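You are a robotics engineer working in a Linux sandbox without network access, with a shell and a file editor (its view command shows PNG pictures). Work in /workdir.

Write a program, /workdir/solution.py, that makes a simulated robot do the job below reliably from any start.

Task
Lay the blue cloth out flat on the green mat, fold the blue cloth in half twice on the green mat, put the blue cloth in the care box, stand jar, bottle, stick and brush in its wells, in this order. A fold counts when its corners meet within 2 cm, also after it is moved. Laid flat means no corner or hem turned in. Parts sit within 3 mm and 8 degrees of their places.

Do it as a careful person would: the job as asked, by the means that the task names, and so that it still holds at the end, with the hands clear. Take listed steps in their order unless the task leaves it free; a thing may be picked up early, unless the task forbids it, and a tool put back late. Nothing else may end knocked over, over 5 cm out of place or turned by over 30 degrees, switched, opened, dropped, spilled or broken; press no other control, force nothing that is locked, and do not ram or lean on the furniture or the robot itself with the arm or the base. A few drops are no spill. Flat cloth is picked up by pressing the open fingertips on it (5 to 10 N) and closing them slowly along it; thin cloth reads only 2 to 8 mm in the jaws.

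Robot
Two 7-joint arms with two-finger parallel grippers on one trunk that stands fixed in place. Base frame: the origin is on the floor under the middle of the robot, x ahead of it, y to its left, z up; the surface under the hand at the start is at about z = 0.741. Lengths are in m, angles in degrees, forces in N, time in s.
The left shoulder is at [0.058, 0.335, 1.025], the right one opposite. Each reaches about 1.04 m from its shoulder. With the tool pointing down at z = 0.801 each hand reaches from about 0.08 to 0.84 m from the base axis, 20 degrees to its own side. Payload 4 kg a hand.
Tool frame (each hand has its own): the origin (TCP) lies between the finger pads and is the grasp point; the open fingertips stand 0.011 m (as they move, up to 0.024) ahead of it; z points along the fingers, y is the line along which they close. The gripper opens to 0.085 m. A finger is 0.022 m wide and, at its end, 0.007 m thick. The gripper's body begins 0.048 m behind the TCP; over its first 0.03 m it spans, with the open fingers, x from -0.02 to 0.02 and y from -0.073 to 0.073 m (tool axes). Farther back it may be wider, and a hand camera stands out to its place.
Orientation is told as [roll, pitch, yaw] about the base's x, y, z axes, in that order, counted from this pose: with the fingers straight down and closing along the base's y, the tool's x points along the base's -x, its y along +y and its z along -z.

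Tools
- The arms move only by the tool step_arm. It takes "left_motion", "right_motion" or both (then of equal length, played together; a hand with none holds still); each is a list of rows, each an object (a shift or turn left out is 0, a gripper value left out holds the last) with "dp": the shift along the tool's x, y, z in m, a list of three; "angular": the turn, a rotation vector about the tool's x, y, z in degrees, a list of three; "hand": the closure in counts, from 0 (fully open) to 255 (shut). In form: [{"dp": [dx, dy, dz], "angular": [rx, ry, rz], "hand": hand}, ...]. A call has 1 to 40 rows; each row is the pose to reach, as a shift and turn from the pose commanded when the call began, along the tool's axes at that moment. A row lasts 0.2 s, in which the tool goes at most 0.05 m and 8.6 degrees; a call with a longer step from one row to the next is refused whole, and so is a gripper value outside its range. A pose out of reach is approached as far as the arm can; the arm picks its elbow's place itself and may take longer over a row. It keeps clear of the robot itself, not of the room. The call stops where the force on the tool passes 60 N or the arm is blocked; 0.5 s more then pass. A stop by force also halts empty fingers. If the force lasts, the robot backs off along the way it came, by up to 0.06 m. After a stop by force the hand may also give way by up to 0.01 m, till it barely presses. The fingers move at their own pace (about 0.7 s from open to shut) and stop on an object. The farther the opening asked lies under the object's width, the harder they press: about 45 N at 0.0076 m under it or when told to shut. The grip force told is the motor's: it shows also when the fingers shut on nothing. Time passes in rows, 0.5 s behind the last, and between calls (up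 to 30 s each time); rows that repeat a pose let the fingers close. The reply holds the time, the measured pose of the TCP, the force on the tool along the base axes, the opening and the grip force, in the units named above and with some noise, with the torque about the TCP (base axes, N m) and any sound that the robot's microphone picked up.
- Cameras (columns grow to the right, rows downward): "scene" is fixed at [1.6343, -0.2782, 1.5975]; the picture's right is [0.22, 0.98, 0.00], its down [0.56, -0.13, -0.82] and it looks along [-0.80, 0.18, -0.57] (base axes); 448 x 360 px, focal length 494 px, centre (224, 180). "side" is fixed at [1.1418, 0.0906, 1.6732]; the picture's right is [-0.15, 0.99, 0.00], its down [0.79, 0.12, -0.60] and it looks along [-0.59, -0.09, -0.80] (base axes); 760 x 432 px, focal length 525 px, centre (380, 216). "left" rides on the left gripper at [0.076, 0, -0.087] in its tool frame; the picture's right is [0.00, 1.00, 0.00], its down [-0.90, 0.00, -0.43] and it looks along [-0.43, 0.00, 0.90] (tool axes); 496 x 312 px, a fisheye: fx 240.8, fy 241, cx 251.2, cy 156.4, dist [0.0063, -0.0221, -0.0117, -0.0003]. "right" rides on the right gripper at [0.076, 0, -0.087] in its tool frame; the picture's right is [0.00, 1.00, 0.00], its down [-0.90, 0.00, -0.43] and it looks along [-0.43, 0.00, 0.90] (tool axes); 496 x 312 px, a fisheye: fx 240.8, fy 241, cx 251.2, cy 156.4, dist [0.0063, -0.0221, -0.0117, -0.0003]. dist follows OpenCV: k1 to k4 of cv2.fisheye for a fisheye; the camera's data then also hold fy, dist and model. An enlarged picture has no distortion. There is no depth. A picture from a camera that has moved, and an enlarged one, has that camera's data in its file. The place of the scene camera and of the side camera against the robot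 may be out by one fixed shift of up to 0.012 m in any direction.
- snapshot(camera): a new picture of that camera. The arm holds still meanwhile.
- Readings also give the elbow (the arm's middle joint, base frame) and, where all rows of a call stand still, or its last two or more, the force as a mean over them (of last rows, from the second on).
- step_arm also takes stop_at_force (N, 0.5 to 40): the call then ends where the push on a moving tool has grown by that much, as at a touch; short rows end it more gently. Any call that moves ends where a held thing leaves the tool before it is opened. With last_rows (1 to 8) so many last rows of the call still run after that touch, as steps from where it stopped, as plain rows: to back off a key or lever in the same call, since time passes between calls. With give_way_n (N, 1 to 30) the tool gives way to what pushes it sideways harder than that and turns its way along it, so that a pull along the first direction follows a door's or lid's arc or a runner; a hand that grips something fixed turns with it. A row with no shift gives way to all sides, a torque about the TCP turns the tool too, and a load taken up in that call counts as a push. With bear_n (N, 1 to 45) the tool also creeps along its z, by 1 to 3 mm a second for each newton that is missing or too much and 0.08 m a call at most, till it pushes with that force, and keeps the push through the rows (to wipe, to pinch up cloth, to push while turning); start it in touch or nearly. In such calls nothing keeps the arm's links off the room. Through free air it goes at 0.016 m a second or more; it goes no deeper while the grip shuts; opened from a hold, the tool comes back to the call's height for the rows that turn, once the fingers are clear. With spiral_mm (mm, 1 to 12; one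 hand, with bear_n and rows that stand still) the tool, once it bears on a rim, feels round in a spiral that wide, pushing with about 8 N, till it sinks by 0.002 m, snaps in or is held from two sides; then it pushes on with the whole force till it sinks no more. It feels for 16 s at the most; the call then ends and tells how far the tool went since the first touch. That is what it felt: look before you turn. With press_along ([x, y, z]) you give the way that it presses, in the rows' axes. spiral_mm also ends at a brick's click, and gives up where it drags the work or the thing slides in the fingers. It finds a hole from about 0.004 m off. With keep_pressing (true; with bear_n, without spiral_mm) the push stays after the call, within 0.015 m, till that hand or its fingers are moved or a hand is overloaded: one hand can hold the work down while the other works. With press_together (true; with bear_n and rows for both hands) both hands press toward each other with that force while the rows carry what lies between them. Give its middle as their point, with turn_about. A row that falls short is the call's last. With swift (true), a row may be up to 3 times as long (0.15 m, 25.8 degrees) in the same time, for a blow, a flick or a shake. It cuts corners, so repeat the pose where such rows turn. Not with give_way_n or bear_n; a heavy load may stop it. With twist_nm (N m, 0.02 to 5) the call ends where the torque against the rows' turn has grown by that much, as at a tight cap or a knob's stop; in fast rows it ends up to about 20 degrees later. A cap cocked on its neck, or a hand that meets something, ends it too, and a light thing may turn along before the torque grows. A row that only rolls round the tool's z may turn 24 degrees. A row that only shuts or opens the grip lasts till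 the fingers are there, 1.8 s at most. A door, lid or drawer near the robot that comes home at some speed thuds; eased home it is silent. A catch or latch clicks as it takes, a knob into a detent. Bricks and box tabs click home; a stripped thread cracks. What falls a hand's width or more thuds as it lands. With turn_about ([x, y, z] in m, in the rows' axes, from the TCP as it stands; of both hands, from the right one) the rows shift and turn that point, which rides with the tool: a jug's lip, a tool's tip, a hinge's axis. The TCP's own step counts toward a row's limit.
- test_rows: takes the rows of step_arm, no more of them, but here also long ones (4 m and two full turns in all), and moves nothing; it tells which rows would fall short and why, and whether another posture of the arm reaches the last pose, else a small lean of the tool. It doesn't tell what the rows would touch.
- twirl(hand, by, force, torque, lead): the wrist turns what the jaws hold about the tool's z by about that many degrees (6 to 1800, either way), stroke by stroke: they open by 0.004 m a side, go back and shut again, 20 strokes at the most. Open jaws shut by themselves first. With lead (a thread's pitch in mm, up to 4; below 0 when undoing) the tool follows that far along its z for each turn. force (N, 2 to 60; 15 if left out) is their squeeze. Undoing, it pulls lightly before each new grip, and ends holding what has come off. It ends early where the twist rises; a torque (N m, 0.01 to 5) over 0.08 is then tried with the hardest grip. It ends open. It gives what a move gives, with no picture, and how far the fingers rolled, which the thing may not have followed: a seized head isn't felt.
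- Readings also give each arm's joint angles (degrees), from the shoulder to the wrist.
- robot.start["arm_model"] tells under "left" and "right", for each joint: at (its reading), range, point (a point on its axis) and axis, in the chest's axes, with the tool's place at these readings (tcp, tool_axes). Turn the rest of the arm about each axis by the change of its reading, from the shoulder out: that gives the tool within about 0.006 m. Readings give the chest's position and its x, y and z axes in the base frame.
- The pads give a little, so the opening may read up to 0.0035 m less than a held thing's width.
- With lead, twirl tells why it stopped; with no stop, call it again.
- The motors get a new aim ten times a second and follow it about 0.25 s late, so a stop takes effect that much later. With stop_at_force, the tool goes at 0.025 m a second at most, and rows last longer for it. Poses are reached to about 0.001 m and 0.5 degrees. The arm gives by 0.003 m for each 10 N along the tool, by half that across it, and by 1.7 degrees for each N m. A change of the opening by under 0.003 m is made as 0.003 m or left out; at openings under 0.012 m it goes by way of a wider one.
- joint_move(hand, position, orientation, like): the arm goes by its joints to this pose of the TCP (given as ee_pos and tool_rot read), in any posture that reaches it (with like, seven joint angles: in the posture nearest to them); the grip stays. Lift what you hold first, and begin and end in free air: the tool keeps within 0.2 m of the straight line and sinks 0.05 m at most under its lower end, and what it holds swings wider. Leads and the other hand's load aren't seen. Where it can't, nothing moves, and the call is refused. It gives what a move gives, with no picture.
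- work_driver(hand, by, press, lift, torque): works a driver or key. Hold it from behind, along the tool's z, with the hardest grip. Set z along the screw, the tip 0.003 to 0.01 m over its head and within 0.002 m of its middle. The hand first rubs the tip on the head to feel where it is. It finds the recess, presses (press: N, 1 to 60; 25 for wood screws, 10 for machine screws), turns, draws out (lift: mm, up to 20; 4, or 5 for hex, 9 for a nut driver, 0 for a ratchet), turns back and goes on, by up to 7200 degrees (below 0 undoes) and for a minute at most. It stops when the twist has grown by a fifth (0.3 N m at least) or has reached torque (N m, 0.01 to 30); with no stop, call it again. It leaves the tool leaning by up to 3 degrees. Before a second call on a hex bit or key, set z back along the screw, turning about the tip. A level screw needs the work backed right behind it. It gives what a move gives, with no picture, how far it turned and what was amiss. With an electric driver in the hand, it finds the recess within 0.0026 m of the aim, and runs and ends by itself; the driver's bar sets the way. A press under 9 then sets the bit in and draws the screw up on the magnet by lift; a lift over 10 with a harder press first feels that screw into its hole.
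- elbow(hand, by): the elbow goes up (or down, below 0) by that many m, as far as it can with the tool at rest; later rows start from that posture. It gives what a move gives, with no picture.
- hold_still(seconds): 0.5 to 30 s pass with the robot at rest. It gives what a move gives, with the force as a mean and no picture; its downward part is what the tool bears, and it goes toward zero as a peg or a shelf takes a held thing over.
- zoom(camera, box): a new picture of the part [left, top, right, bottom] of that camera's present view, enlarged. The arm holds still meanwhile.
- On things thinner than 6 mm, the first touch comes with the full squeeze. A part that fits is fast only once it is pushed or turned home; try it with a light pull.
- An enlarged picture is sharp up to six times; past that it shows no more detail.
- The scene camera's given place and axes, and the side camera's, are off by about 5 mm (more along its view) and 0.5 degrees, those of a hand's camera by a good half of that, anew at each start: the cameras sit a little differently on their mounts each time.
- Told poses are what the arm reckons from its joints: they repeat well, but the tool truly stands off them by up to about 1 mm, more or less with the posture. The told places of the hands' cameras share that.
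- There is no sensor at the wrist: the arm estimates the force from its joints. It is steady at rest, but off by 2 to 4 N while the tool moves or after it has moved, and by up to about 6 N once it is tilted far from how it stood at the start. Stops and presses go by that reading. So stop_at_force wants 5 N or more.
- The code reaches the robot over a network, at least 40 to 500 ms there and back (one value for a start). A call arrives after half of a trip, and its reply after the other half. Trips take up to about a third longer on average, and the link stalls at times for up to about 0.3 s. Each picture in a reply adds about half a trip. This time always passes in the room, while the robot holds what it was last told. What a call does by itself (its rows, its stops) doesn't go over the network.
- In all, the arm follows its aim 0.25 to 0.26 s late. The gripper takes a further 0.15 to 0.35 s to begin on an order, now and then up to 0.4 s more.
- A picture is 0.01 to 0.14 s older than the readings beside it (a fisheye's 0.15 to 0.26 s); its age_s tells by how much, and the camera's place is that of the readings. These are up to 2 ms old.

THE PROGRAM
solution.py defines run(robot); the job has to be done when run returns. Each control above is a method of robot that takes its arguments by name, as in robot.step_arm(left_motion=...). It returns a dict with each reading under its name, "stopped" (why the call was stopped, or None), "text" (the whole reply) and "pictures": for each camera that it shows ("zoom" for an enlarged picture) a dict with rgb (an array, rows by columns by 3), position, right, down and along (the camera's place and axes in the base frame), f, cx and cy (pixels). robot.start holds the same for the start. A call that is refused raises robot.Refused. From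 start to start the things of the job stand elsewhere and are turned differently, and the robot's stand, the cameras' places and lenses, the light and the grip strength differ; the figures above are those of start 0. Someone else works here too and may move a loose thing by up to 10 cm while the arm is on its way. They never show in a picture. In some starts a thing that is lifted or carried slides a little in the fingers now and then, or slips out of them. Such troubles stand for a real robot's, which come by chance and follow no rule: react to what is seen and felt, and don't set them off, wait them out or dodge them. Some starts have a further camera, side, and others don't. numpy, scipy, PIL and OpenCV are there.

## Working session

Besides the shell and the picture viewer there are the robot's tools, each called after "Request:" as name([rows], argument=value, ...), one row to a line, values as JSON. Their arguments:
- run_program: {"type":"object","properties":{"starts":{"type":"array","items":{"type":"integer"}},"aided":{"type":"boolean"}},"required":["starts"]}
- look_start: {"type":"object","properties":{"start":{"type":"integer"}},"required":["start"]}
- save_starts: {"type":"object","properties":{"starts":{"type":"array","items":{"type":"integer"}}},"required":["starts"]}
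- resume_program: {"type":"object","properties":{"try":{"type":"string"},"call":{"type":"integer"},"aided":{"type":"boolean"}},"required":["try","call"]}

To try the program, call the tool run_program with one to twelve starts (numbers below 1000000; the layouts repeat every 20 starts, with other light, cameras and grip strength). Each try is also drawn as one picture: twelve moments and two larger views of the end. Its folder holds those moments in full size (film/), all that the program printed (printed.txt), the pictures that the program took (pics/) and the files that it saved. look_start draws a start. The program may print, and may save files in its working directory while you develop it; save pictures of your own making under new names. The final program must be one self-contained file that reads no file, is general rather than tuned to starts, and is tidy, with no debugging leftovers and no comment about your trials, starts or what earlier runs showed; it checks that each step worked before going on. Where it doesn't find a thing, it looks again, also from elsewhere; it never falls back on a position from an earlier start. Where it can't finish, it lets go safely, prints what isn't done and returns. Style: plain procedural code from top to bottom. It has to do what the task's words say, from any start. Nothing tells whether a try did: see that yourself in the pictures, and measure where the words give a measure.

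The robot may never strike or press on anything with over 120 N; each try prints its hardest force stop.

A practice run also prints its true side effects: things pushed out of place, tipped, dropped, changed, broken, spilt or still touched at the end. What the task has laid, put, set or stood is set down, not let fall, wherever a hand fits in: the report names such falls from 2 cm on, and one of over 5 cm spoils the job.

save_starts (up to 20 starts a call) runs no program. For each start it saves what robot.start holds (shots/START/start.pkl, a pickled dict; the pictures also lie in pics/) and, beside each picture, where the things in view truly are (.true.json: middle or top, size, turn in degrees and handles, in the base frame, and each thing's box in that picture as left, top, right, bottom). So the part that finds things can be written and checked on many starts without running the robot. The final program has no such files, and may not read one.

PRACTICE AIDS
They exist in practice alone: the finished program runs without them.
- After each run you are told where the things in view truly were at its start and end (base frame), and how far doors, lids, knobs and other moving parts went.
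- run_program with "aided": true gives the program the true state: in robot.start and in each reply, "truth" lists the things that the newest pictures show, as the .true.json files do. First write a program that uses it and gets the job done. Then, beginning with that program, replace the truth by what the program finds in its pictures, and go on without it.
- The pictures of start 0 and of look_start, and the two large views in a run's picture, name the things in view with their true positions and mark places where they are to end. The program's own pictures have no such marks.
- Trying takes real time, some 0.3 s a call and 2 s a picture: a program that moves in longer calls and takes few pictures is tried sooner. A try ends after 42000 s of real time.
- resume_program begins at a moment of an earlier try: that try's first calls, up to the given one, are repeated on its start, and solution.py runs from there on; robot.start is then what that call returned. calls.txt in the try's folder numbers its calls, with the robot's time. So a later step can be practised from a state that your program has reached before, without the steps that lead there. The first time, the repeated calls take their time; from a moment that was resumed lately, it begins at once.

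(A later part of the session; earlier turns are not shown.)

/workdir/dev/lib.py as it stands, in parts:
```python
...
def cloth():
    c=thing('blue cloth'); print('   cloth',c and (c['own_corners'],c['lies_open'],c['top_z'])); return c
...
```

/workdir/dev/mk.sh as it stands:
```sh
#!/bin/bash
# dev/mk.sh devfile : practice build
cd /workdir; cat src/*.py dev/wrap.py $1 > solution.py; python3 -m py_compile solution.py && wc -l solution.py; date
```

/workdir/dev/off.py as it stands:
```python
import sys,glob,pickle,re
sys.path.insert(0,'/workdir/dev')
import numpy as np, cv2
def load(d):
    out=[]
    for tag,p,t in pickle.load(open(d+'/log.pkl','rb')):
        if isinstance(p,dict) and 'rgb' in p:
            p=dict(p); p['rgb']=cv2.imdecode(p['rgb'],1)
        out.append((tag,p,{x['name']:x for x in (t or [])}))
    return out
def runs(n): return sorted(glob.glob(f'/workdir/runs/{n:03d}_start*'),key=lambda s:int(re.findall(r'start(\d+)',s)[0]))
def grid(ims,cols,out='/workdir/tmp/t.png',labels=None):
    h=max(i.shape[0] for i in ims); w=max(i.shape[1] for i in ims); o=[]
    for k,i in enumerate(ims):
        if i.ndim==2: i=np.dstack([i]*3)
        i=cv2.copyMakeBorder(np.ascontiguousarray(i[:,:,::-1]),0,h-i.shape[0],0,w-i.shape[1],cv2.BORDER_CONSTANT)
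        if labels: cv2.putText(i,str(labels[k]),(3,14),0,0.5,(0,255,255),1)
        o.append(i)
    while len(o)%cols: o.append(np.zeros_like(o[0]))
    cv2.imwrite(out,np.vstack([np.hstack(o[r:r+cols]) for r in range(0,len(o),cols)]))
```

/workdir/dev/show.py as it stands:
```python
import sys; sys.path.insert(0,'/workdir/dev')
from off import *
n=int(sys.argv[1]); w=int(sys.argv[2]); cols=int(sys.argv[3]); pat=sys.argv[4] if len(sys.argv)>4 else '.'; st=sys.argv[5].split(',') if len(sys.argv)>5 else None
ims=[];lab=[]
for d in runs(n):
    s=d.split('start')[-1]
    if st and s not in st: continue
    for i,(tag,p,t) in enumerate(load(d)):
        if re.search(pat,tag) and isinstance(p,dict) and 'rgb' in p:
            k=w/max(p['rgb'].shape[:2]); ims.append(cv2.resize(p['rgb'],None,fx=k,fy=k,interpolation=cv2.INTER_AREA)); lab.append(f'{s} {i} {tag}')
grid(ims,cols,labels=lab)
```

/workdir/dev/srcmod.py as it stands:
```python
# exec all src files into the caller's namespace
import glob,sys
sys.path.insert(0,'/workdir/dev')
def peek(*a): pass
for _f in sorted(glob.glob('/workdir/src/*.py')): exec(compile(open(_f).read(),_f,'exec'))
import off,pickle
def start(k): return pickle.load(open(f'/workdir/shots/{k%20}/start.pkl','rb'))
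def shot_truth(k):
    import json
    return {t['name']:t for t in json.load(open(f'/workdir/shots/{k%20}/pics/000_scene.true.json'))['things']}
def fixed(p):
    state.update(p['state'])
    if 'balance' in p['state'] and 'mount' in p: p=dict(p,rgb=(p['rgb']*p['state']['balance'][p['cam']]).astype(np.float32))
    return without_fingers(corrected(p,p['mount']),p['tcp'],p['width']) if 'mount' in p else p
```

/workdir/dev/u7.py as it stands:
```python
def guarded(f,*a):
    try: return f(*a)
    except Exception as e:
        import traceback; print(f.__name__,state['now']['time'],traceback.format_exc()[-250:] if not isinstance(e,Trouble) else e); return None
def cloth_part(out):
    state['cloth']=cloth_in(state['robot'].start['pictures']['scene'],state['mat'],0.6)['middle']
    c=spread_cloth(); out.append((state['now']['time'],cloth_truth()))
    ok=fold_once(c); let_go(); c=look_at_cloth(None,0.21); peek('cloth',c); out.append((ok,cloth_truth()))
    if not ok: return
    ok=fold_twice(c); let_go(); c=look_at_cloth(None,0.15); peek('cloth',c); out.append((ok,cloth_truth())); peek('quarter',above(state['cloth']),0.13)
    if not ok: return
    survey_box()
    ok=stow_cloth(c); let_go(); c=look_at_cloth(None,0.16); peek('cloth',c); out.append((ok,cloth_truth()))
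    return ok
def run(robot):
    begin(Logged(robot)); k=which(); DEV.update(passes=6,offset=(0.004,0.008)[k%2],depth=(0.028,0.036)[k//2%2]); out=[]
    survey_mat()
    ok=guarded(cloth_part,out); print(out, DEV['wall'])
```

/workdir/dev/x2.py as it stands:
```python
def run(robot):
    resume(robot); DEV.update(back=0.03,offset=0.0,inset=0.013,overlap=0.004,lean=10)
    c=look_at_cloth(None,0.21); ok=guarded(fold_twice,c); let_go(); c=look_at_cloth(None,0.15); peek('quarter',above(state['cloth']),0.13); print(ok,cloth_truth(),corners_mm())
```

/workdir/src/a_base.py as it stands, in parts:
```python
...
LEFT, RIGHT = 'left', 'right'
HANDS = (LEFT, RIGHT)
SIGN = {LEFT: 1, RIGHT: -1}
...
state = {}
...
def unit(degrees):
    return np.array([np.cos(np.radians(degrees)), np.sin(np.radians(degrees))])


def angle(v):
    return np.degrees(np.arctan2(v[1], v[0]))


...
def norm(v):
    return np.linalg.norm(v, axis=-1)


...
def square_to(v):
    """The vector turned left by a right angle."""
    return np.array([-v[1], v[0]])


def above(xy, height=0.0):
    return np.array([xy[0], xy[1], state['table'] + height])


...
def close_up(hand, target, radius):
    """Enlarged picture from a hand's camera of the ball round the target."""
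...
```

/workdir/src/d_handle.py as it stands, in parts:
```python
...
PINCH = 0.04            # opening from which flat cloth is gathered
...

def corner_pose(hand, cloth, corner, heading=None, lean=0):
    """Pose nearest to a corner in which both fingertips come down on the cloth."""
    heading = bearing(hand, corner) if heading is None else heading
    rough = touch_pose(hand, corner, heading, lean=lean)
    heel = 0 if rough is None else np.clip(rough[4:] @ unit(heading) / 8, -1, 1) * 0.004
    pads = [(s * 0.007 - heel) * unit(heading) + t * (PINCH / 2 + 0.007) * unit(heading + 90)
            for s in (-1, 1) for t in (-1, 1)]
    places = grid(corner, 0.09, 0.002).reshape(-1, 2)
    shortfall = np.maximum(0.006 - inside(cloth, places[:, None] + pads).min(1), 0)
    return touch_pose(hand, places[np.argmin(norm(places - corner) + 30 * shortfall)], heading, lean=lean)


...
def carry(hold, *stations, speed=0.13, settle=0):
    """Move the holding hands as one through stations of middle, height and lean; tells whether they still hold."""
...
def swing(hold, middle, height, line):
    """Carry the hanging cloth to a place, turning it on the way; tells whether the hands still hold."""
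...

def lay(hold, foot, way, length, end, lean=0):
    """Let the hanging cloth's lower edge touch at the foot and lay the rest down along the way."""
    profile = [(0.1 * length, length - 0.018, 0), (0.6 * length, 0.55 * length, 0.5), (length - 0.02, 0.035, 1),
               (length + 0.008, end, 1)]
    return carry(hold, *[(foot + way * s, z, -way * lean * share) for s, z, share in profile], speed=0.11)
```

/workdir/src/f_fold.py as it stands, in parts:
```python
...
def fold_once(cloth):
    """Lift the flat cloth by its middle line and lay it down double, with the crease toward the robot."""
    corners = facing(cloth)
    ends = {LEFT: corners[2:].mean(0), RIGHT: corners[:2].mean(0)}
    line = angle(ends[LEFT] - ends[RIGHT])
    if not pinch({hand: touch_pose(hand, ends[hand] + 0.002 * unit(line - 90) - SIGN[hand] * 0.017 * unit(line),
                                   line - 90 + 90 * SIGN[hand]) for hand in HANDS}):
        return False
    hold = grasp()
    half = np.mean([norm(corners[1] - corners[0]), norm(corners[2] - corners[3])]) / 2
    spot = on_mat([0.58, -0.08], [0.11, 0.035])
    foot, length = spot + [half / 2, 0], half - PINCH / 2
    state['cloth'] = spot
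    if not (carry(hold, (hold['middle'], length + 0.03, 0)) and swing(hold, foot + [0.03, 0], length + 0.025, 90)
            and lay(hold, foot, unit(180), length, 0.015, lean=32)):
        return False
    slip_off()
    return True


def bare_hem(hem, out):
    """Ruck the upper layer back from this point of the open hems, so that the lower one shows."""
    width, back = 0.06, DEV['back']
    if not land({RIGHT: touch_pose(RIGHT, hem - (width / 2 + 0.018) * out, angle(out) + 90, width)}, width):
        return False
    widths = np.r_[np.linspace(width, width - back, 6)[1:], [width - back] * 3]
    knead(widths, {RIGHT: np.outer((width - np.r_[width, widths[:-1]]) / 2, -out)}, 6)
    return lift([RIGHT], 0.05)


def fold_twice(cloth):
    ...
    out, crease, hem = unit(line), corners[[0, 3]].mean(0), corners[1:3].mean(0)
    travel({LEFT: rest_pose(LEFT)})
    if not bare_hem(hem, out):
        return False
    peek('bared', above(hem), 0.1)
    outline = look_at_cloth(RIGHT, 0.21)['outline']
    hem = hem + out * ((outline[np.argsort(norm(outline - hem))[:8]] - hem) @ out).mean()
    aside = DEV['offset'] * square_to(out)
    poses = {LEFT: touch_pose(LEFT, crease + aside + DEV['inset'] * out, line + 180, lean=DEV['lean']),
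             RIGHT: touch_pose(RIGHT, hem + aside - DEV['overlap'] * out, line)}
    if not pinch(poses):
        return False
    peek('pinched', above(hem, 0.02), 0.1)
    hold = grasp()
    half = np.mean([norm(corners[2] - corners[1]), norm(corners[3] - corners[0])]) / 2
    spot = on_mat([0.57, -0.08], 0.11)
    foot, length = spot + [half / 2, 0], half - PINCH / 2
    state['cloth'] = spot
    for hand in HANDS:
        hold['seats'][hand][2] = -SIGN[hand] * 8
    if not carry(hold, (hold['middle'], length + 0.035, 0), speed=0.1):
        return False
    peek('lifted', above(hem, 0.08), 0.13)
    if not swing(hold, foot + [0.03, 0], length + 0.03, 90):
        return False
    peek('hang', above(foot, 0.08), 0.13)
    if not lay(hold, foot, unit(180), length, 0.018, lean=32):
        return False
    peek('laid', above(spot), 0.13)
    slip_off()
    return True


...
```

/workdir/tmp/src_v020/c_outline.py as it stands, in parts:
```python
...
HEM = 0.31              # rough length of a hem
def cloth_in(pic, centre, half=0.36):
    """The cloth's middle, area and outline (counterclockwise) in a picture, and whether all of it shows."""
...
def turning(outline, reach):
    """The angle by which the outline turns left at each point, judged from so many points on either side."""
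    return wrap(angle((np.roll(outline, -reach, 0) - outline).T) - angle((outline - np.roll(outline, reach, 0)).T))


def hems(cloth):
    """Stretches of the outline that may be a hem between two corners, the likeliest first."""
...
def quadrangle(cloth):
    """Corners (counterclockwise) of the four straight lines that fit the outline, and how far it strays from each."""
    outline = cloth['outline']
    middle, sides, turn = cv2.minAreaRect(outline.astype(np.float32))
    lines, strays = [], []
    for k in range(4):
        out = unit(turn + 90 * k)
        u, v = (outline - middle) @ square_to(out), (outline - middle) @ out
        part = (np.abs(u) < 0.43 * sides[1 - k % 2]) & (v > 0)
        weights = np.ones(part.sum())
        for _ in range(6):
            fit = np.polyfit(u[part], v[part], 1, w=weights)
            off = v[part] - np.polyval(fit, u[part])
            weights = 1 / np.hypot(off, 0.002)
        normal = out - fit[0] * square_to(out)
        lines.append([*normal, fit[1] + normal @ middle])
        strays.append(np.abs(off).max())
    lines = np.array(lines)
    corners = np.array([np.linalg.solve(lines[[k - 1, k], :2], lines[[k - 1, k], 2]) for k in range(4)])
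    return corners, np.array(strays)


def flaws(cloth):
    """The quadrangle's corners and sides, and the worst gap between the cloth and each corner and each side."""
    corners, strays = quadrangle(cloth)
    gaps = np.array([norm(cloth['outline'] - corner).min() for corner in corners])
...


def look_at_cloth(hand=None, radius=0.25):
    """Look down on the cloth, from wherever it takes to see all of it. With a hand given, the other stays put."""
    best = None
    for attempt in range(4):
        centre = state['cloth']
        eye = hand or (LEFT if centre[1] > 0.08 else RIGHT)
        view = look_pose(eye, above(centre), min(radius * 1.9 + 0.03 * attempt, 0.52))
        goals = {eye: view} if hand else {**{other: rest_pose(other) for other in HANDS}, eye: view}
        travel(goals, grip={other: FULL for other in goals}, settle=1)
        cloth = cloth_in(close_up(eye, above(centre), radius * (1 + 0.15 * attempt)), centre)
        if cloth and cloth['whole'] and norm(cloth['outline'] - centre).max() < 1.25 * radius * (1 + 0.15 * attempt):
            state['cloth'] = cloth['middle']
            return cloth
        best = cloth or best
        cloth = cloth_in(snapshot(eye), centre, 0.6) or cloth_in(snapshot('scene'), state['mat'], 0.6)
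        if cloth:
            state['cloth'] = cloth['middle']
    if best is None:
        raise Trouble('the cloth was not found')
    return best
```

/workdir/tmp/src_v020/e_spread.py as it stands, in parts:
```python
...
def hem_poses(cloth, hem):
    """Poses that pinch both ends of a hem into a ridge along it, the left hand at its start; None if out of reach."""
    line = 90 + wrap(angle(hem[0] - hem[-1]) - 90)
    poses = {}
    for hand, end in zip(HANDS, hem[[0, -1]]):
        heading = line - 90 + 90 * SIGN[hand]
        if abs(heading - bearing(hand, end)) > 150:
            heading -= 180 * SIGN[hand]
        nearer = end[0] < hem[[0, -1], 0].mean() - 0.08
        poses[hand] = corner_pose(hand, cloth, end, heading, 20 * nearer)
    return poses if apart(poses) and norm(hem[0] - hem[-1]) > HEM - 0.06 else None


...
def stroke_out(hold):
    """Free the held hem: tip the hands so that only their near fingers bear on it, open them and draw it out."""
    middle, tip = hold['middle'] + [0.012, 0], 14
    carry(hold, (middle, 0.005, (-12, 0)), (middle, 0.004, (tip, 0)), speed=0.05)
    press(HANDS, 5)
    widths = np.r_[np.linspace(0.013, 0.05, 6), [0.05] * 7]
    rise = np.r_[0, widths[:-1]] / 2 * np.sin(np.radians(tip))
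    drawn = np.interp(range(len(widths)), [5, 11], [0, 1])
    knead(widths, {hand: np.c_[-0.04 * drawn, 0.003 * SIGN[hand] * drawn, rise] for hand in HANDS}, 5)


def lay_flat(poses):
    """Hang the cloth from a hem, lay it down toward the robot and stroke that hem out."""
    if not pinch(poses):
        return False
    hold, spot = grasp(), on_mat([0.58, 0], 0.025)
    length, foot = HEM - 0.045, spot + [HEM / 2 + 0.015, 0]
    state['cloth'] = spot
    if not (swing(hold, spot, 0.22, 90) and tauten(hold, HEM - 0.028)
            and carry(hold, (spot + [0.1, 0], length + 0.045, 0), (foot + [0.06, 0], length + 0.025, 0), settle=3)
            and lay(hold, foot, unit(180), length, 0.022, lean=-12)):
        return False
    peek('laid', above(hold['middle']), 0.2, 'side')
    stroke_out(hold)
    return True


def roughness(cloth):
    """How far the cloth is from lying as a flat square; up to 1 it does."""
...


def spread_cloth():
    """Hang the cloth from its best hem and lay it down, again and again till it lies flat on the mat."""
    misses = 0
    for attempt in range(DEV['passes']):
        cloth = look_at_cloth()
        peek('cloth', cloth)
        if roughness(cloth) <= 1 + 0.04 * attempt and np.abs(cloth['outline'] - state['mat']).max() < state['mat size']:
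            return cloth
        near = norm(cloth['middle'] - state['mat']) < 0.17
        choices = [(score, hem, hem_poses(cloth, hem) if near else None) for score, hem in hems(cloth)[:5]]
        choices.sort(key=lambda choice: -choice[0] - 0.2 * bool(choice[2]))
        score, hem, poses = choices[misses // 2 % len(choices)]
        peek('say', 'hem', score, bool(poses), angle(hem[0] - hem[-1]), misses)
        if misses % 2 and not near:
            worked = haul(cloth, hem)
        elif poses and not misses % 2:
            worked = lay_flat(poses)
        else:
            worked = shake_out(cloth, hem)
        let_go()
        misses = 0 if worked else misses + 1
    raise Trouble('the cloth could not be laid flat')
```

```bash
cd /workdir && sed -i 's/DEV.update(passes=6,offset=(0.004,0.008)\[k%2\],depth=(0.028,0.036)\[k\/\/2%2\])/DEV.update(passes=6,back=0.03,offset=0.0,inset=0.013,overlap=0.004,lean=10)/' dev/u7.py && bash dev/mk.sh dev/u7.py && timeout 500 python3 dev/fake.py 18 2>&1 | tail -8; cat dev/fake.py | sed -n 1,90p | cut -c1-220
```

```text
1538 solution.py
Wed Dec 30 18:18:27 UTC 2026
  fake: left heading -203 ['swing', 'fold_twice', 'cloth_part', 'guarded', 'run']
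  fake: left heading 134 ['swing', 'fold_twice', 'cloth_part', 'guarded', 'run']
[(56.1, (0.27, [102, 245, 167, 159, 93, 199])), (True, (0.27, [102, 245, 167, 159, 93, 199])), (True, (0.27, [102, 245, 167, 159, 93, 199])), (True, (0.27, [102, 245, 167, 159, 93, 199]))] (0.253, 11.1)
calls 72 time 163
# kinematic stand-in: python3 dev/fake.py [layout] ; runs solution.py against a drawn table
import sys,pickle,json,os,numpy as np,cv2
from scipy.spatial.transform import Rotation as Rot
sys.path.insert(0,'/workdir'); os.chdir('/workdir/tmp')
import solution as S
K=int(sys.argv[1]) if len(sys.argv)>1 else 0
st=pickle.load(open(f'/workdir/shots/{K}/start.pkl','rb')); T={t['name']:t for t in json.load(open(f'/workdir/shots/{K}/pics/000_scene.true.json'))['things']}
mat=np.array(T['green mat']['top'][:2]); D=np.diag([-1.,1,-1])
def rect(c,a,b,deg=0):
    e=S.unit(deg); n=S.square_to(e); return np.array([c+e*a*i+n*b*j for i,j in((-1,-1),(1,-1),(1,1),(-1,1))])
class Fake:
    class Refused(Exception): pass
    def __init__(s):
        s.start=dict(st,truth=list(T.values())); s.t=0
        s.p={h:np.array(st[h+'_ee_pos']) for h in S.HANDS}; s.R={h:Rot.from_euler('xyz',st[h+'_tool_rot'],degrees=True).as_matrix()@D for h in S.HANDS}
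        s.head={h:180*round((S.angle(s.p[h][:2]-[.058,.335*S.SIGN[h]])-S.SIGN[h]*(8+st[h+'_joint angles'][6]))/180) for h in S.HANDS}; s.w={h:0.085 for h in S.HANDS}; s.n=0; s.has={}; s.items={n:np.r_[T[v]['centre'][:2],
        c=np.array(T['blue cloth']['own_corners'])[:,:2]; s.poly=np.array([c[3],c[3]+[0.08,-0.03],c[3]+[0.16,-0.01],c[2],c[0]+[0.03,0.04],c[0],c[1]])
    def reply(s,stopped=None):
        r={'time':round(s.t,1),'stopped':stopped,'text':'','truth':list(T.values())}
        for h in S.HANDS:
            r[h+'_ee_pos']=s.p[h].tolist(); r[h+'_tool_rot']=Rot.from_matrix(s.R[h]@D).as_euler('xyz',degrees=True).tolist(); r[h+'_grip_width']=s.w[h]; r[h+'_grip_force']=30.; r[h+'_contact_force']=[0,0,0]; r[h+'_torque
            r[h+'_joint angles']=[0]*6+[S.SIGN[h]*(S.bearing(h,s.p[h])-s.head[h])-8]
        return r
    def step_arm(s,**kw):
        s.n+=1; k=3 if kw.get('swift') else 1; ns=set(); who=[]; fr=sys._getframe(1)
        while fr: who.append(fr.f_code.co_name); fr=fr.f_back
        for h in S.HANDS:
            rows=kw.get(h+'_motion')
            if not rows: continue
            json.dumps(rows); ns.add(len(rows)); p0,R0=s.p[h],s.R[h]; warn=None
            for i,row in enumerate(rows):
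                p=p0+R0@row.get('dp',[0,0,0]); R=R0@Rot.from_rotvec(row.get('angular',[0,0,0]),degrees=True).as_matrix()
                d=np.linalg.norm(p-s.p[h]); a=np.degrees(Rot.from_matrix(s.R[h].T@R).magnitude())
                if d>0.05*k or a>8.6*k: raise Fake.Refused(f'row {i} {d} {a} {who[:6]}')
                pp=s.p[h]; s.p[h],s.R[h]=p,R; z=R[:,2]; lean=S.along(z[:2])*np.degrees(np.arctan2(np.hypot(*z[:2]),-z[2]))
                s.head[h]+=S.wrap(S.angle(S.tilt(lean).T@R[:,0])-s.head[h]); w=np.linalg.norm(p-0.31*z-S.shoulder(h))
                if not 0.295<w<0.72: warn=f'stretch {w:.3f}'
                if abs(s.head[h]-S.bearing(h,p))>166: warn=f'heading {s.head[h]:.0f}'
                if s.has.get(h): s.items[s.has[h]]=s.items[s.has[h]]+p-pp
                if 'hand' in row:
                    want=0.085*(1-row['hand']/255); lim=s.held(h,who); s.w[h]=max(want,lim); s.has[h]=s.near if want<lim else None
            if warn: print('  fake:',h,warn,[n for n in who[1:9] if n not in('f','call','step','move')])
        assert len(ns)==1 and max(ns)<=40; s.t+=0.2*max(ns)+0.6
        if 'lay' in who or 'stow_cloth' in who:
            c=S.on_mat([0.58,0],0.025)
            if 'fold_once' in who: s.poly=rect(S.on_mat([0.595,-0.08],[0.11,0.035]),0.078,0.157,1)
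            elif 'fold_twice' in who: s.poly=rect(S.on_mat([0.59,-0.08],0.1),0.08,0.08,0)
            elif 'stow_cloth' in who: s.poly=rect(mat+[0.005,-0.345],0.08,0.08,0)
            else: s.poly=rect(c,0.158,0.158,2)
        return s.reply()
    def held(s,h,who):
        tip=s.p[h]+0.012*s.R[h][:,2]
        for n,I in s.items.items():
            if s.has.get(h)==n or (np.linalg.norm(tip[:2]-I[:2])<0.012 and I[2]<tip[2]<I[2]+0.06): s.near=n; return S.width_of(n)
        s.near=None
        return 0.002 if tip[2]<0.78 or s.w[h]<0.003 else 0
    def elbow(s,hand,by): s.t+=1.5; return s.reply()
    def hold_still(s,seconds): s.t+=seconds; return s.reply()
    def cam(s,c):
        p=dict(st['pictures'][c])
        if c in S.HANDS: R=s.R[c]; p.update(position=s.p[c]+R@S.CAMERA,right=R@[0,1,0],down=R@[-0.902,0,-0.431],along=R@[-0.431,0,0.902])
        return p
    def rays(s,p,u,v):
        x=(u-p['cx'])/p['f']; y=(v-p['cy'])/p['f']; z=np.ones_like(x)
        if p.get('model')=='fisheye':
            r=np.hypot(x,y)+1e-9; th=r
            for _ in range(5): th=r/np.polyval([*p['dist'][::-1],1],np.minimum(th,1.2)**2)
            x,y,z=x/r*np.sin(th),y/r*np.sin(th),np.cos(th)
        d=x[...,None]*p['right']+y[...,None]*p['down']+z[...,None]*p['along']; return d/np.linalg.norm(d,axis=-1,keepdims=True)
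    def draw(s,p):
        tex=np.zeros((1600,1600,3),np.uint8); tex[:]=(160,128,103); px=lambda P:np.round((np.array(P)+[0.2,0.8])[:,::-1]*1000).astype(np.int32)
        cv2.fillPoly(tex,[px(rect(mat,.21,.21))],(86,124,99)); cv2.fillPoly(tex,[px(s.poly)],(110,160,220))
        H,W=p['rgb'].shape[:2]; d=s.rays(p,*np.meshgrid(np.arange(W)*1.,np.arange(H)*1.)); P=p['position']+d*((0.741-p['position'][2])/np.minimum(d[...,2:],-1e-3))
        im=cv2.remap(tex,((P[...,1]+0.8)*1000).astype(np.float32),((P[...,0]+0.2)*1000).astype(np.float32),1)
        def at(z): return (p['position']+d*((z-p['position'][2])/np.minimum(d[...,2:],-1e-3)))[...,:2]
        Q=at(0.768)-mat-[-0.135,-0.345]; im[(abs(Q[...,0])<0.03)&(abs(Q[...,1])<0.1)]=(200,188,162)
        for y,r in zip((.07,.0116,-.0382,-.0828),S.WELLS.values()): im[np.linalg.norm(Q-[0,y],axis=-1)<r]=(120,112,96)
        for n,I in s.items.items():
            z0=0
            for z1,r,c in S.THINGS[n]:
                t=np.mean(S.SHADES[(c or 'wood').split()[0]],0); g=np.exp(t[2]); col=np.array([g*np.exp(t[0]/2),g,g/np.exp(t[1]/2)])-8
                for z in np.linspace(z0,z1,5): im[np.linalg.norm(at(I[2]+z)-I[:2],axis=-1)<r]=col
                z0=z1
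        p['rgb']=im; return p
    def snapshot(s,camera): return {'pictures':{camera:s.draw(s.cam(camera))},'stopped':None}
    def zoom(s,camera,box):
        p=s.cam(camera); a=s.rays(p,np.array((box[0]+box[2])/2),np.array((box[1]+box[3])/2)); r=np.cross(p['down'],a); r/=np.linalg.norm(r)
        q=dict(rgb=np.zeros((496,496,3)),position=p['position'],along=a,right=r,down=np.cross(a,r),f=248/np.tan((box[2]-box[0])/2/p['f']),cx=248,cy=248)
        return {'pictures':{'zoom':s.draw(q)},'stopped':None}
f=Fake(); S.run(f); print('calls',f.n,'time',round(f.t))
```

```bash
cd /workdir && python3 - <<'E'
p='/workdir/src/f_fold.py'; s=open(p).read()
s=s.replace("""DEV['inset'] * out, line + 180, lean=DEV['lean']),""","""DEV['inset'] * out, line, lean=24),""")
s=s.replace("""    for hand in HANDS:
        hold['seats'][hand][2] = -SIGN[hand] * 8
    if not carry(hold, (hold['middle'], length + 0.035, 0), speed=0.1):""","""    hold['seats'][LEFT][2] = -24
    if not carry(hold, (hold['middle'], length + 0.035, 0), speed=0.1):""")
open(p,'w').write(s)
E
sed -i 's/inset=0.013/inset=0.018/' dev/u7.py dev/x2.py; bash dev/mk.sh dev/u7.py && timeout 500 python3 dev/fake.py 18 2>&1 | tail -4; cat dev/saved.py dev/x2.py > tmp/x.py; bash dev/mk.sh tmp/x.py
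```

```text
1537 solution.py
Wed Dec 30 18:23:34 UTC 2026
[(56.1, (0.27, [102, 245, 167, 159, 93, 199])), (True, (0.27, [102, 245, 167, 159, 93, 199])), (True, (0.27, [102, 245, 167, 159, 93, 199])), (True, (0.27, [102, 245, 167, 159, 93, 199]))] (0.253, 11.1)
calls 71 time 151
1535 solution.py
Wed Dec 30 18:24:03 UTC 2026
```

Request:
resume_program(try="023_start18", call=65, aided=true)

```text
start 18: the program ran to its end; ended at 192 s after 34 calls; force stops 0; side effects: none; picture: runs/025_start18/film.png
truly, at the start (base frame, m): blue cloth middle [0.674, 0.253, 0.756], its own corners [[0.553, 0.274, 0.741], [0.65, 0.244, 0.741], [0.796, 0.306, 0.741], [0.668, 0.153, 0.741]], 27% lying open; green mat top [0.56, -0.1, 0.741], turned -90.0 degrees; care box top [0.565, -0.445, 0.746], turned -90.0 degrees; polish jar middle [0.523, 0.321, 0.763], turned 146.0 degrees; dip bottle middle [0.53, 0.16, 0.777], turned 143.0 degrees; rouge stick middle [0.449, 0.273, 0.769], turned 174.0 degrees; dusting brush middle [0.38, 0.194, 0.777], turned -115.0 degrees; walnut care box middle [0.53, -0.445, 0.755], turned -90.0 degrees
truly, at the end (base frame, m): blue cloth middle [0.58, -0.05, 0.753], its own corners [[0.629, -0.091, 0.747], [0.68, 0.006, 0.758], [0.638, -0.151, 0.742], [0.604, -0.134, 0.745]], 28% lying open; green mat top [0.56, -0.1, 0.741], turned -90.0 degrees; care box top [0.565, -0.445, 0.746], turned -90.0 degrees; polish jar middle [0.523, 0.321, 0.763], turned 146.0 degrees; dip bottle middle [0.53, 0.16, 0.777], turned 143.0 degrees; rouge stick middle [0.449, 0.273, 0.769], turned 174.0 degrees; dusting brush middle [0.38, 0.194, 0.777], turned -115.0 degrees; walnut care box middle [0.53, -0.445, 0.755],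 turned -90.0 degrees
  ! 151.1 bare_hem/lift stopped in row 4 (right hand): the held thing left the tool; the comma 
  ! 175.4 fold_twice/carry None ['row 5 (row 5: the arm would meet the other arm; short by 0.005 m and 0.0 degrees)']
True (0.28, [110, 61, 50, 163, 160, 38]) [[629, -91, 747], [680, 6, 758], [638, -151, 742], [604, -134, 745]]
```

```bash
cd /workdir; python3 dev/show.py 25 380 4 "."; cat runs/025_start18/notes.txt; cut -c1-170 runs/025_start18/steps.txt | sed -n 3,32p
```

```text
171.7 pinch ('l', 0.0019, 32.5) ('r', 0.0015, 33.1)
7 142.9 step_arm bare_hem/land L[0.4366, 0.4202, 1.0637] 0.0851 R[0.6078, -0.0804, 0.8034] 0.0603 e-0.3059 None
8 145.1 elbow land/raise_elbows L[0.4365, 0.4202, 1.0637] 0.0851 R[0.6078, -0.0808, 0.8036] 0.0603 e-0.2129 None
9 146.3 step_arm bare_hem/land L[0.4365, 0.4202, 1.0637] 0.0851 R[0.6085, -0.0809, 0.7643] 0.0603 e-0.207 None
10 147.4 step_arm press/bear L[0.4363, 0.4202, 1.0638] 0.0851 R[0.6093, -0.0807, 0.7616] 0.0611 e-0.2071 None
11 150.0 step_arm knead/bear L[0.4364, 0.4202, 1.0638] 0.0851 R[0.5963, -0.0803, 0.7664] 0.0292 e-0.2068 None
12 151.1 step_arm bare_hem/lift L[0.4364, 0.4202, 1.0638] 0.0851 R[0.5944, -0.0803, 0.8041] 0.0292 e-0.2129 stopped in row 4 (right hand): the held thing left
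13 151.9 step_arm bare_hem/lift L[0.4365, 0.4202, 1.0638] 0.0851 R[0.5955, -0.0806, 0.8159] 0.0292 e-0.2149 None
15 154.2 step_arm fold_twice/look_at_cloth L[0.4364, 0.4202, 1.0637] 0.0851 R[0.5285, -0.1047, 1.0366] 0.0851 e-0.2201 None
17 157.5 step_arm pinch/land L[0.5068, -0.0818, 0.8101] 0.0403 R[0.6514, -0.3303, 0.9638] 0.04 e-0.2559 None
18 159.5 step_arm pinch/land L[0.5074, -0.0802, 0.8093] 0.0403 R[0.6523, -0.0809, 0.8059] 0.04 e-0.1231 None
19 160.8 step_arm pinch/land L[0.5062, -0.0803, 0.7698] 0.0403 R[0.6508, -0.0807, 0.7681] 0.04 e-0.1182 None
20 162.0 step_arm press/bear L[0.5078, -0.0807, 0.7676] 0.0403 R[0.6511, -0.0802, 0.7654] 0.0403 e-0.118 None
21 170.2 step_arm knead/bear L[0.5107, -0.0829, 0.7692] 0.0048 R[0.6526, -0.0806, 0.7671] 0.0015 e-0.1201 None
22 171.7 step_arm pinch/lift L[0.5099, -0.0801, 0.7827] 0.0019 R[0.6503, -0.0808, 0.7814] 0.0015 e-0.122 None
24 175.4 step_arm fold_twice/carry L[0.5096, -0.0806, 0.864] 0.0019 R[0.6505, -0.0807, 0.8686] 0.0015 e-0.1359 None
26 180.1 step_arm fold_twice/swing L[0.6788, -0.0046, 0.9306] 0.0019 R[0.6798, -0.1454, 0.933] 0.0015 e-0.151 None
28 183.9 step_arm lay/carry L[0.4911, -0.0067, 0.7758] 0.0019 R[0.4893, -0.1458, 0.7778] 0.0015 e-0.204 None
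30 185.3 step_arm slip_off/set_grip L[0.4911, -0.0065, 0.7758] 0.0218 R[0.4895, -0.1461, 0.7783] 0.0226 e-0.204 None
31 188.7 step_arm fold_twice/slip_off L[0.4573, -0.0106, 0.8602] 0.0218 R[0.455, -0.1459, 0.8607] 0.0226 e-0.2939 None
32 191.7 step_arm run/look_at_cloth L[0.4331, 0.4202, 1.0636] 0.0851 R[0.5221, -0.1043, 0.9223] 0.0847 e-0.4381 None
```

View /workdir/tmp/t.png

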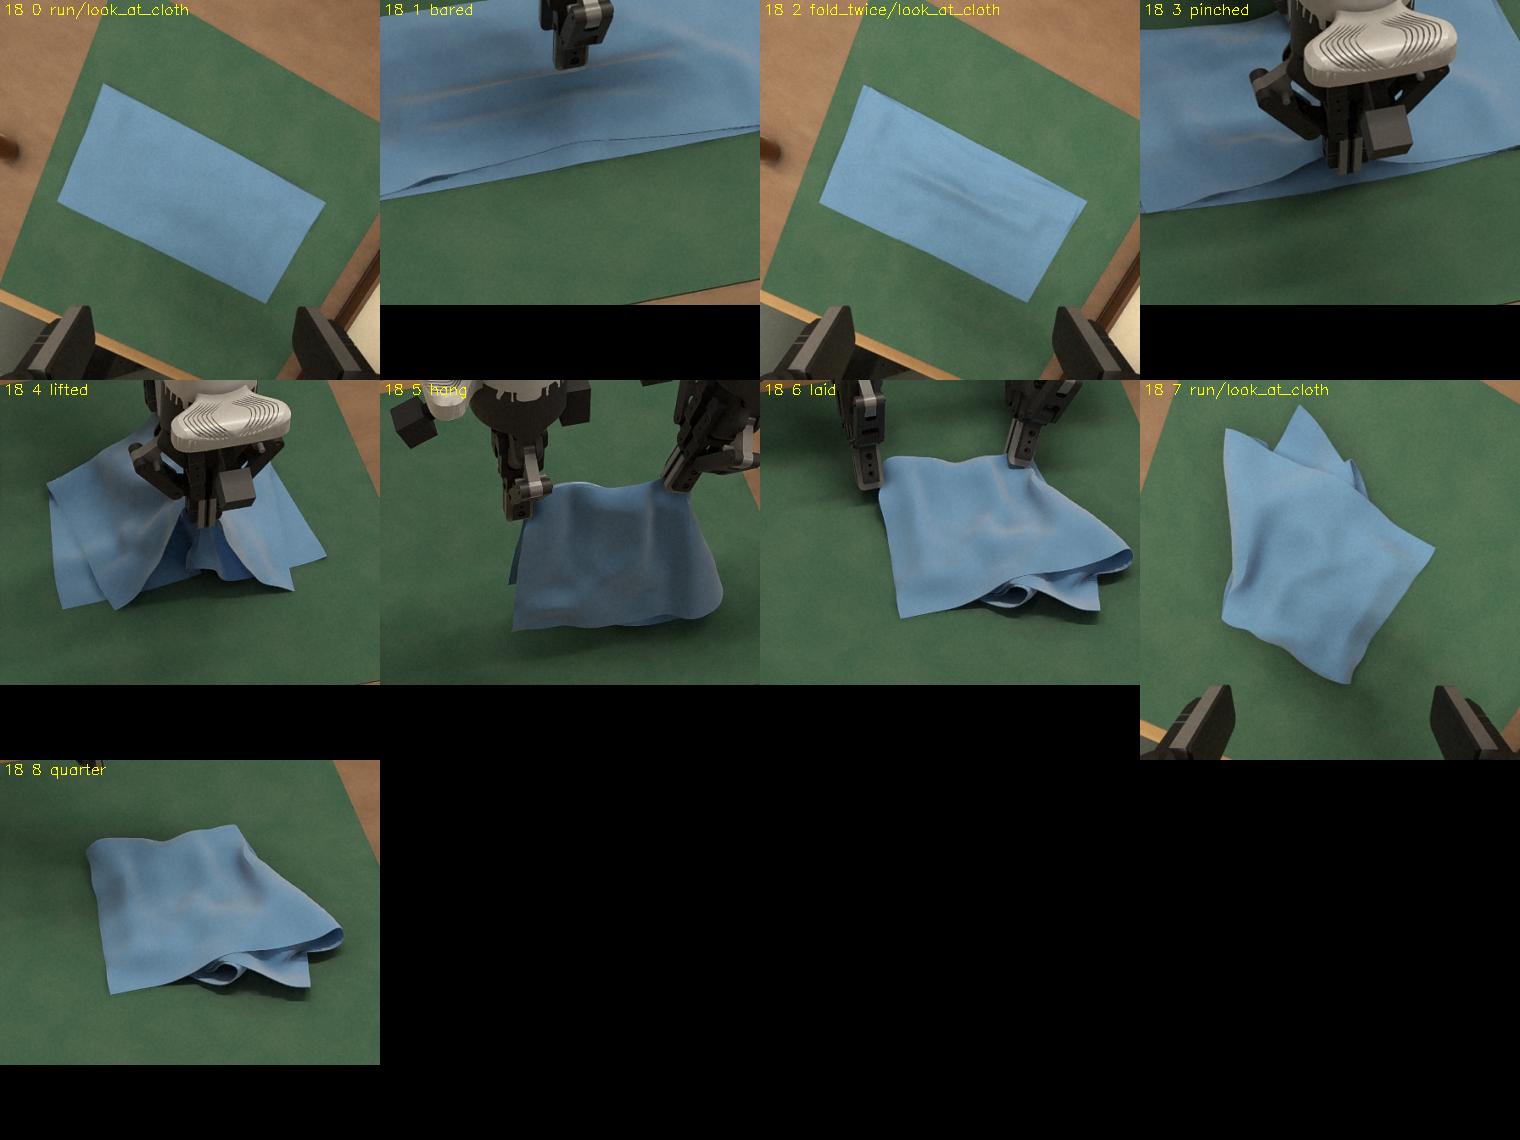

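```bash
cd /workdir
python3 - <<'E'
p='/workdir/src/f_fold.py'; s=open(p).read()
s=s.replace("(width / 2 + 0.018) * out, angle(out) + 90, width)","(width / 2 + 0.013) * out, angle(out) - 90, width)")
s=s.replace("DEV['overlap'] * out, line)}","DEV['overlap'] * out, line, lean=DEV['lean'])}")
open(p,'w').write(s)
E
sed -i 's/back=0.03,offset=0.0,inset=0.018,overlap=0.004,lean=10/back=0.036,offset=0.0,inset=0.018,overlap=-0.003,lean=0/' dev/x2.py; cat dev/saved.py dev/x2.py > tmp/x.py; bash dev/mk.sh tmp/x.py; awk '{if($4=="knead/bear")printf "%.1f ", $2-t; t=$2}' runs/023_start{0,7}/steps.txt
```

```text
1535 solution.py
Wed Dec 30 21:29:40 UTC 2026
17.7 4.2 9.0 3.6 8.8 3.8 5.2 2.6 2.8 3.0 7.6 3.2 4.4 3.6 4.0 3.0 2.8 2.9 
```

Request:
resume_program(try="023_start18", call=65, aided=true)

```text
start 18: the program ran to its end; ended at 192 s after 34 calls; force stops 0; side effects: none; picture: runs/026_start18/film.png
truly, at the start (base frame, m): blue cloth middle [0.674, 0.253, 0.756], its own corners [[0.553, 0.274, 0.741], [0.65, 0.244, 0.741], [0.796, 0.306, 0.741], [0.668, 0.153, 0.741]], 27% lying open; green mat top [0.56, -0.1, 0.741], turned -90.0 degrees; care box top [0.565, -0.445, 0.746], turned -90.0 degrees; polish jar middle [0.523, 0.321, 0.763], turned 146.0 degrees; dip bottle middle [0.53, 0.16, 0.777], turned 143.0 degrees; rouge stick middle [0.449, 0.273, 0.769], turned 174.0 degrees; dusting brush middle [0.38, 0.194, 0.777], turned -115.0 degrees; walnut care box middle [0.53, -0.445, 0.755], turned -90.0 degrees
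truly, at the end (base frame, m): blue cloth middle [0.566, -0.072, 0.747], its own corners [[0.645, -0.146, 0.742], [0.644, -0.151, 0.743], [0.64, -0.15, 0.744], [0.598, -0.153, 0.742]], 26% lying open; green mat top [0.56, -0.1, 0.741], turned -90.0 degrees; care box top [0.565, -0.445, 0.746], turned -90.0 degrees; polish jar middle [0.523, 0.321, 0.763], turned 146.0 degrees; dip bottle middle [0.53, 0.16, 0.777], turned 143.0 degrees; rouge stick middle [0.449, 0.273, 0.769], turned 174.0 degrees; dusting brush middle [0.38, 0.194, 0.777], turned -115.0 degrees; walnut care box middle [0.53, -0.445, 0.755], turned -90.0 degrees
  ! 149.8 bare_hem/lift stopped in row 3 (right hand): the held thing left the tool; the comma 
True (0.26, [5, 7, 48, 4, 46, 42]) [[645, -146, 742], [644, -151, 743], [640, -150, 744], [598, -153, 742]]
```

```bash
cd /workdir; python3 dev/show.py 26 380 4 "bared|pinched|lifted|hang|laid|quarter|run/look"; cat runs/026_start18/notes.txt
```

```text
174.6 pinch ('l', 0.0019, 32.7) ('r', 0.0015, 32.6)
```

View /workdir/tmp/t.png

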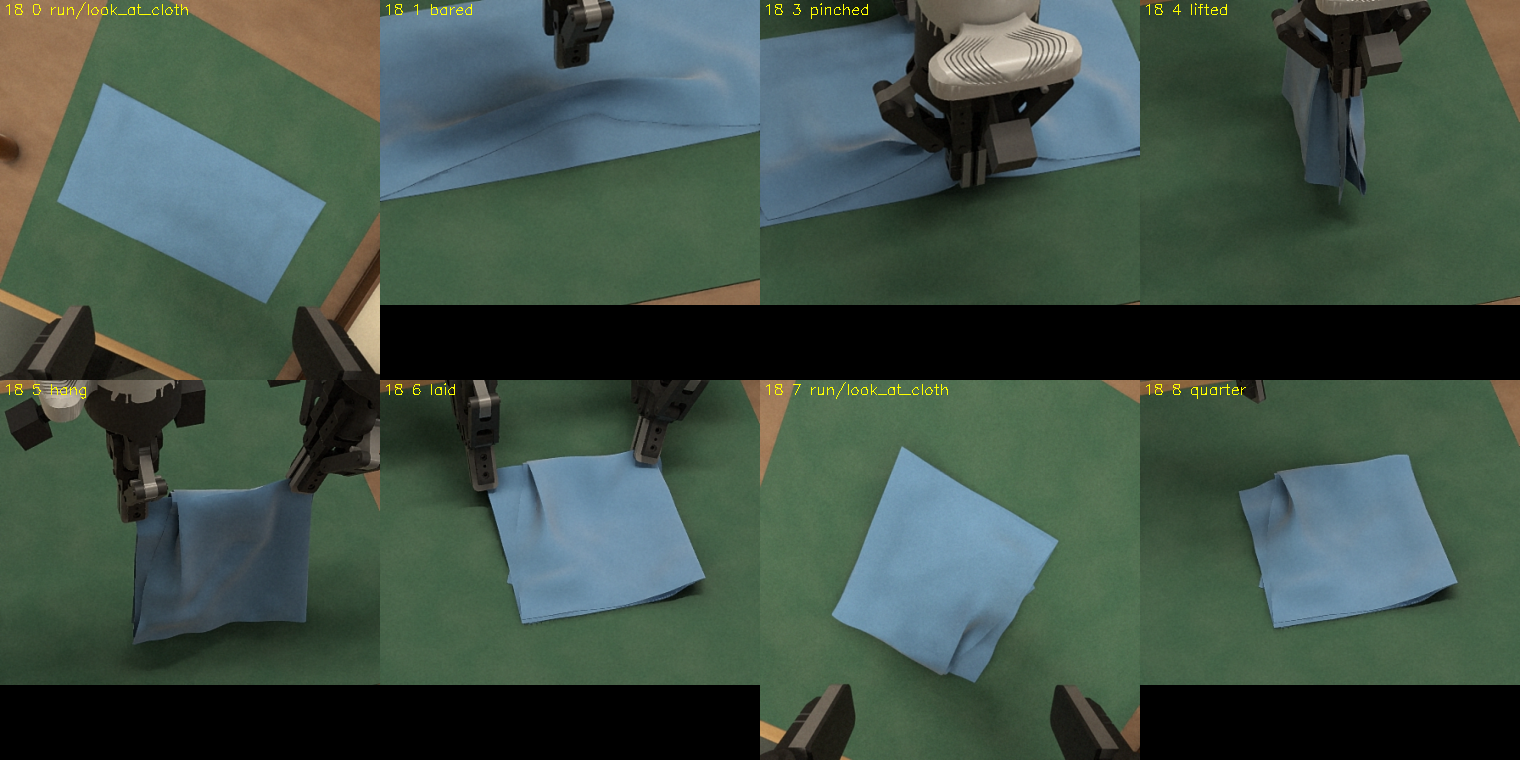

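```bash
cd /workdir
cp -r src tmp/src_v026; python3 - <<'E'
def edit(p,*pairs):
    s=open(p).read()
    for a,b in pairs:
        assert a in s,(p,a); s=s.replace(a,b)
    open(p,'w').write(s)
edit('src/c_outline.py',("""    lines, strays = [], []
    for k in range(4):
        out = unit(turn + 90 * k)
        u, v = (outline - middle) @ square_to(out), (outline - middle) @ out
        part = (np.abs(u) < 0.43 * sides[1 - k % 2]) & (v > 0)
""","""    lines, strays = [], []
    for k in range(4):
        out = unit(turn + 90 * k)
        u, v = (outline - middle) @ square_to(out), (outline - middle) @ out
        part = np.abs(u) / sides[1 - k % 2] < 0.87 * v / sides[k % 2]
"""),("""def look_at_cloth(""",'''def damage(cloth, hem):
    """How far the corners at this hem's ends are out of true, once the cloth lies nearly open."""
    if cloth['area'] < 0.8 * HEM ** 2:
        return 0
    corners, sides, gaps, _ = flaws(cloth)
    short, skew = np.maximum(HEM - sides, 0), np.abs(turning(corners, 1) - 90)
    return sum((gaps + short + np.roll(short, 1) + 0.003 * skew)[np.argmin(norm(corners - end))] for end in hem[[0, -1]])


def look_at_cloth('''))
edit('src/d_handle.py',("def corner_pose(hand, cloth, corner, heading=None, lean=0):","def corner_pose(hand, cloth, corner, heading=None, lean=0, tail=0.0):"),
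("t * (PINCH / 2 + 0.007) * unit","t * (PINCH / 2 + 0.007 + tail) * unit"),
('''def lay(hold, foot, way, length, end, lean=0):
    """Let the hanging cloth's lower edge touch at the foot and lay the rest down along the way."""
    profile = [(0.1 * length, length - 0.018, 0), (0.6 * length, 0.55 * length, 0.5), (length - 0.02, 0.035, 1),
               (length + 0.008, end, 1)]
''','''def lay(hold, foot, way, length, end, lean=0, drag=0.008):
    """Let the hanging cloth's lower edge touch at the foot, lay the rest down along the way and drag it on a little."""
    profile = [(0.1 * length + 0.6 * drag, length - 0.018, 0), (0.6 * length + 0.7 * drag, 0.55 * length, 0.5),
               (length + 0.7 * drag - 0.025, max(end, 0.035), 1), (length + drag, end, 1)]
'''))
edit('src/e_spread.py',("corner_pose(hand, cloth, end, heading, 20 * nearer)","corner_pose(hand, cloth, end, heading, 20 * nearer, 0.005)"),
('''    middle, tip = hold['middle'] + [0.012, 0], 14
    carry(''','''    middle, tip, inward = hold['middle'] + [0.028, 0], 14, 0.008
    for hand in HANDS:
        hold['seats'][hand][0] -= SIGN[hand] * inward
    carry('''),
("[0.05] * 7]","[0.05] * 9]"),("[5, 11], [0, 1]","[5, 13], [0, 1]"),
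("np.c_[-0.04 * drawn, 0.003 * SIGN[hand] * drawn, rise]","np.c_[-0.07 * drawn, (inward + 0.003) * SIGN[hand] * drawn, rise]"),
("length, foot = HEM - 0.045, spot + [HEM / 2 + 0.015, 0]","length, foot = HEM - 0.05, spot + [HEM / 2 + 0.015, 0]"),
("lay(hold, foot, unit(180), length, 0.022, lean=-12)","lay(hold, foot, unit(180), length, 0.045, lean=-12, drag=0)"),
("    misses = 0\n    for attempt","    misses, stale, best = 0, 0, 0\n    for attempt"),
("        choices = [(score, hem, hem_poses(cloth, hem) if near else None) for score, hem in hems(cloth)[:5]]\n",
"        stale, best = (0, cloth['area']) if cloth['area'] > 1.02 * best else (stale + 1, best)\n        choices = [(score - 6 * damage(cloth, hem), hem, hem_poses(cloth, hem) if near else None)\n                   for score, hem in hems(cloth)[:5]]\n"),
("choices[misses // 2 % len(choices)]","choices[(misses // 2 + (stale % 3 == 2) * (stale // 3)) % len(choices)]"))
edit('src/f_fold.py',("""    foot, length = spot + [half / 2, 0], half - PINCH / 2
    state['cloth'] = spot
    hold['seats'][LEFT][2] = -24
    if not carry(hold, (hold['middle'], length + 0.035, 0), speed=0.1):""","""    foot, length = spot + [half / 2 + DEV['drag'], 0], half - PINCH / 2
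    state['cloth'] = spot
    hold['seats'][LEFT][2] = -24
    carry(hold, (hold['middle'], 0.05, 0), speed=0.1, settle=1)
    DEV['tag'] = 'under'; close_up(RIGHT, above(hem), 0.06)
    if not carry(hold, (hold['middle'], length + 0.035, 0), speed=0.1):"""),
("swing(hold, foot + [0.03, 0], length + 0.03, 90):\n        return False\n    peek('hang'","swing(hold, foot + [0.03, 0], length + 0.02, 90):\n        return False\n    peek('hang'"),
("length, 0.018, lean=32)","length, 0.018, lean=32, drag=DEV['drag'])"),
("    peek('pinched', above(hem, 0.02), 0.1)\n",""),("    peek('lifted', above(hem, 0.08), 0.13)\n",""))
E
sed -i "s/DEV.update(passes=6,.*lean=10)/DEV.update(passes=7,back=(0.029,0.034)[k%2],drag=0.05,offset=0.0,inset=0.018,overlap=-0.003,lean=0)/" dev/u7.py; bash dev/mk.sh dev/u7.py; for k in 10 8 1; do timeout 500 python3 dev/fake.py $k 2>&1 | tail -4 | cut -c1-200; done; cat > tmp/q1.py <<'E'
from srcmod import *
import sys
for d in off.runs(23):
    for i,(tag,p,T) in enumerate(off.load(d)):
        if 'look_at_cloth' in tag and T['blue cloth']['lies_open']>0.85:
            c=cloth_in(fixed(p),p['state']['cloth']); 
            print(d[-2:],i,T['blue cloth']['lies_open'],round(roughness(c),1),[(round(angle(h[0]-h[-1])),round(s,2),round(6*damage(c,h),2)) for s,h in hems(c)[:4]])
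E
PYTHONPATH=dev python3 tmp/q1.py
```

```text
1550 solution.py
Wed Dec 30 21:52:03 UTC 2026
[(57.9, (0.28, [99, 265, 112, 168, 58, 196])), (True, (0.28, [99, 265, 112, 168, 58, 196])), (True, (0.28, [99, 265, 112, 168, 58, 196])), (True, (0.28, [99, 265, 112, 168, 58, 196]))] (0.252, 11.1)
calls 72 time 156
[(54.9, (0.29, [104, 245, 129, 162, 69, 215])), (True, (0.29, [104, 245, 129, 162, 69, 215])), (True, (0.29, [104, 245, 129, 162, 69, 215])), (True, (0.29, [104, 245, 129, 162, 69, 215]))] (0.277, 11.
calls 71 time 154
[(56.5, (0.26, [101, 245, 123, 154, 70, 202])), (True, (0.26, [101, 245, 123, 154, 70, 202])), (True, (0.26, [101, 245, 123, 154, 70, 202])), (True, (0.26, [101, 245, 123, 154, 70, 202]))] (0.178, 13.
calls 72 time 154Traceback (most recent call last):
  File "/workdir/tmp/q1.py", line 1, in <module>
    from srcmod import *
  File "/workdir/dev/srcmod.py", line 5, in <module>
    for _f in sorted(glob.glob('/workdir/src/*.py')): exec(compile(open(_f).read(),_f,'exec'))
                                                      ~~~~^^^^^^^^^^^^^^^^^^^^^^^^^^^^^^^^^^^^
  File "/workdir/src/a_base.py", line 6, in <module>
    import cv2
ModuleNotFoundError: No module named 'cv2'
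```

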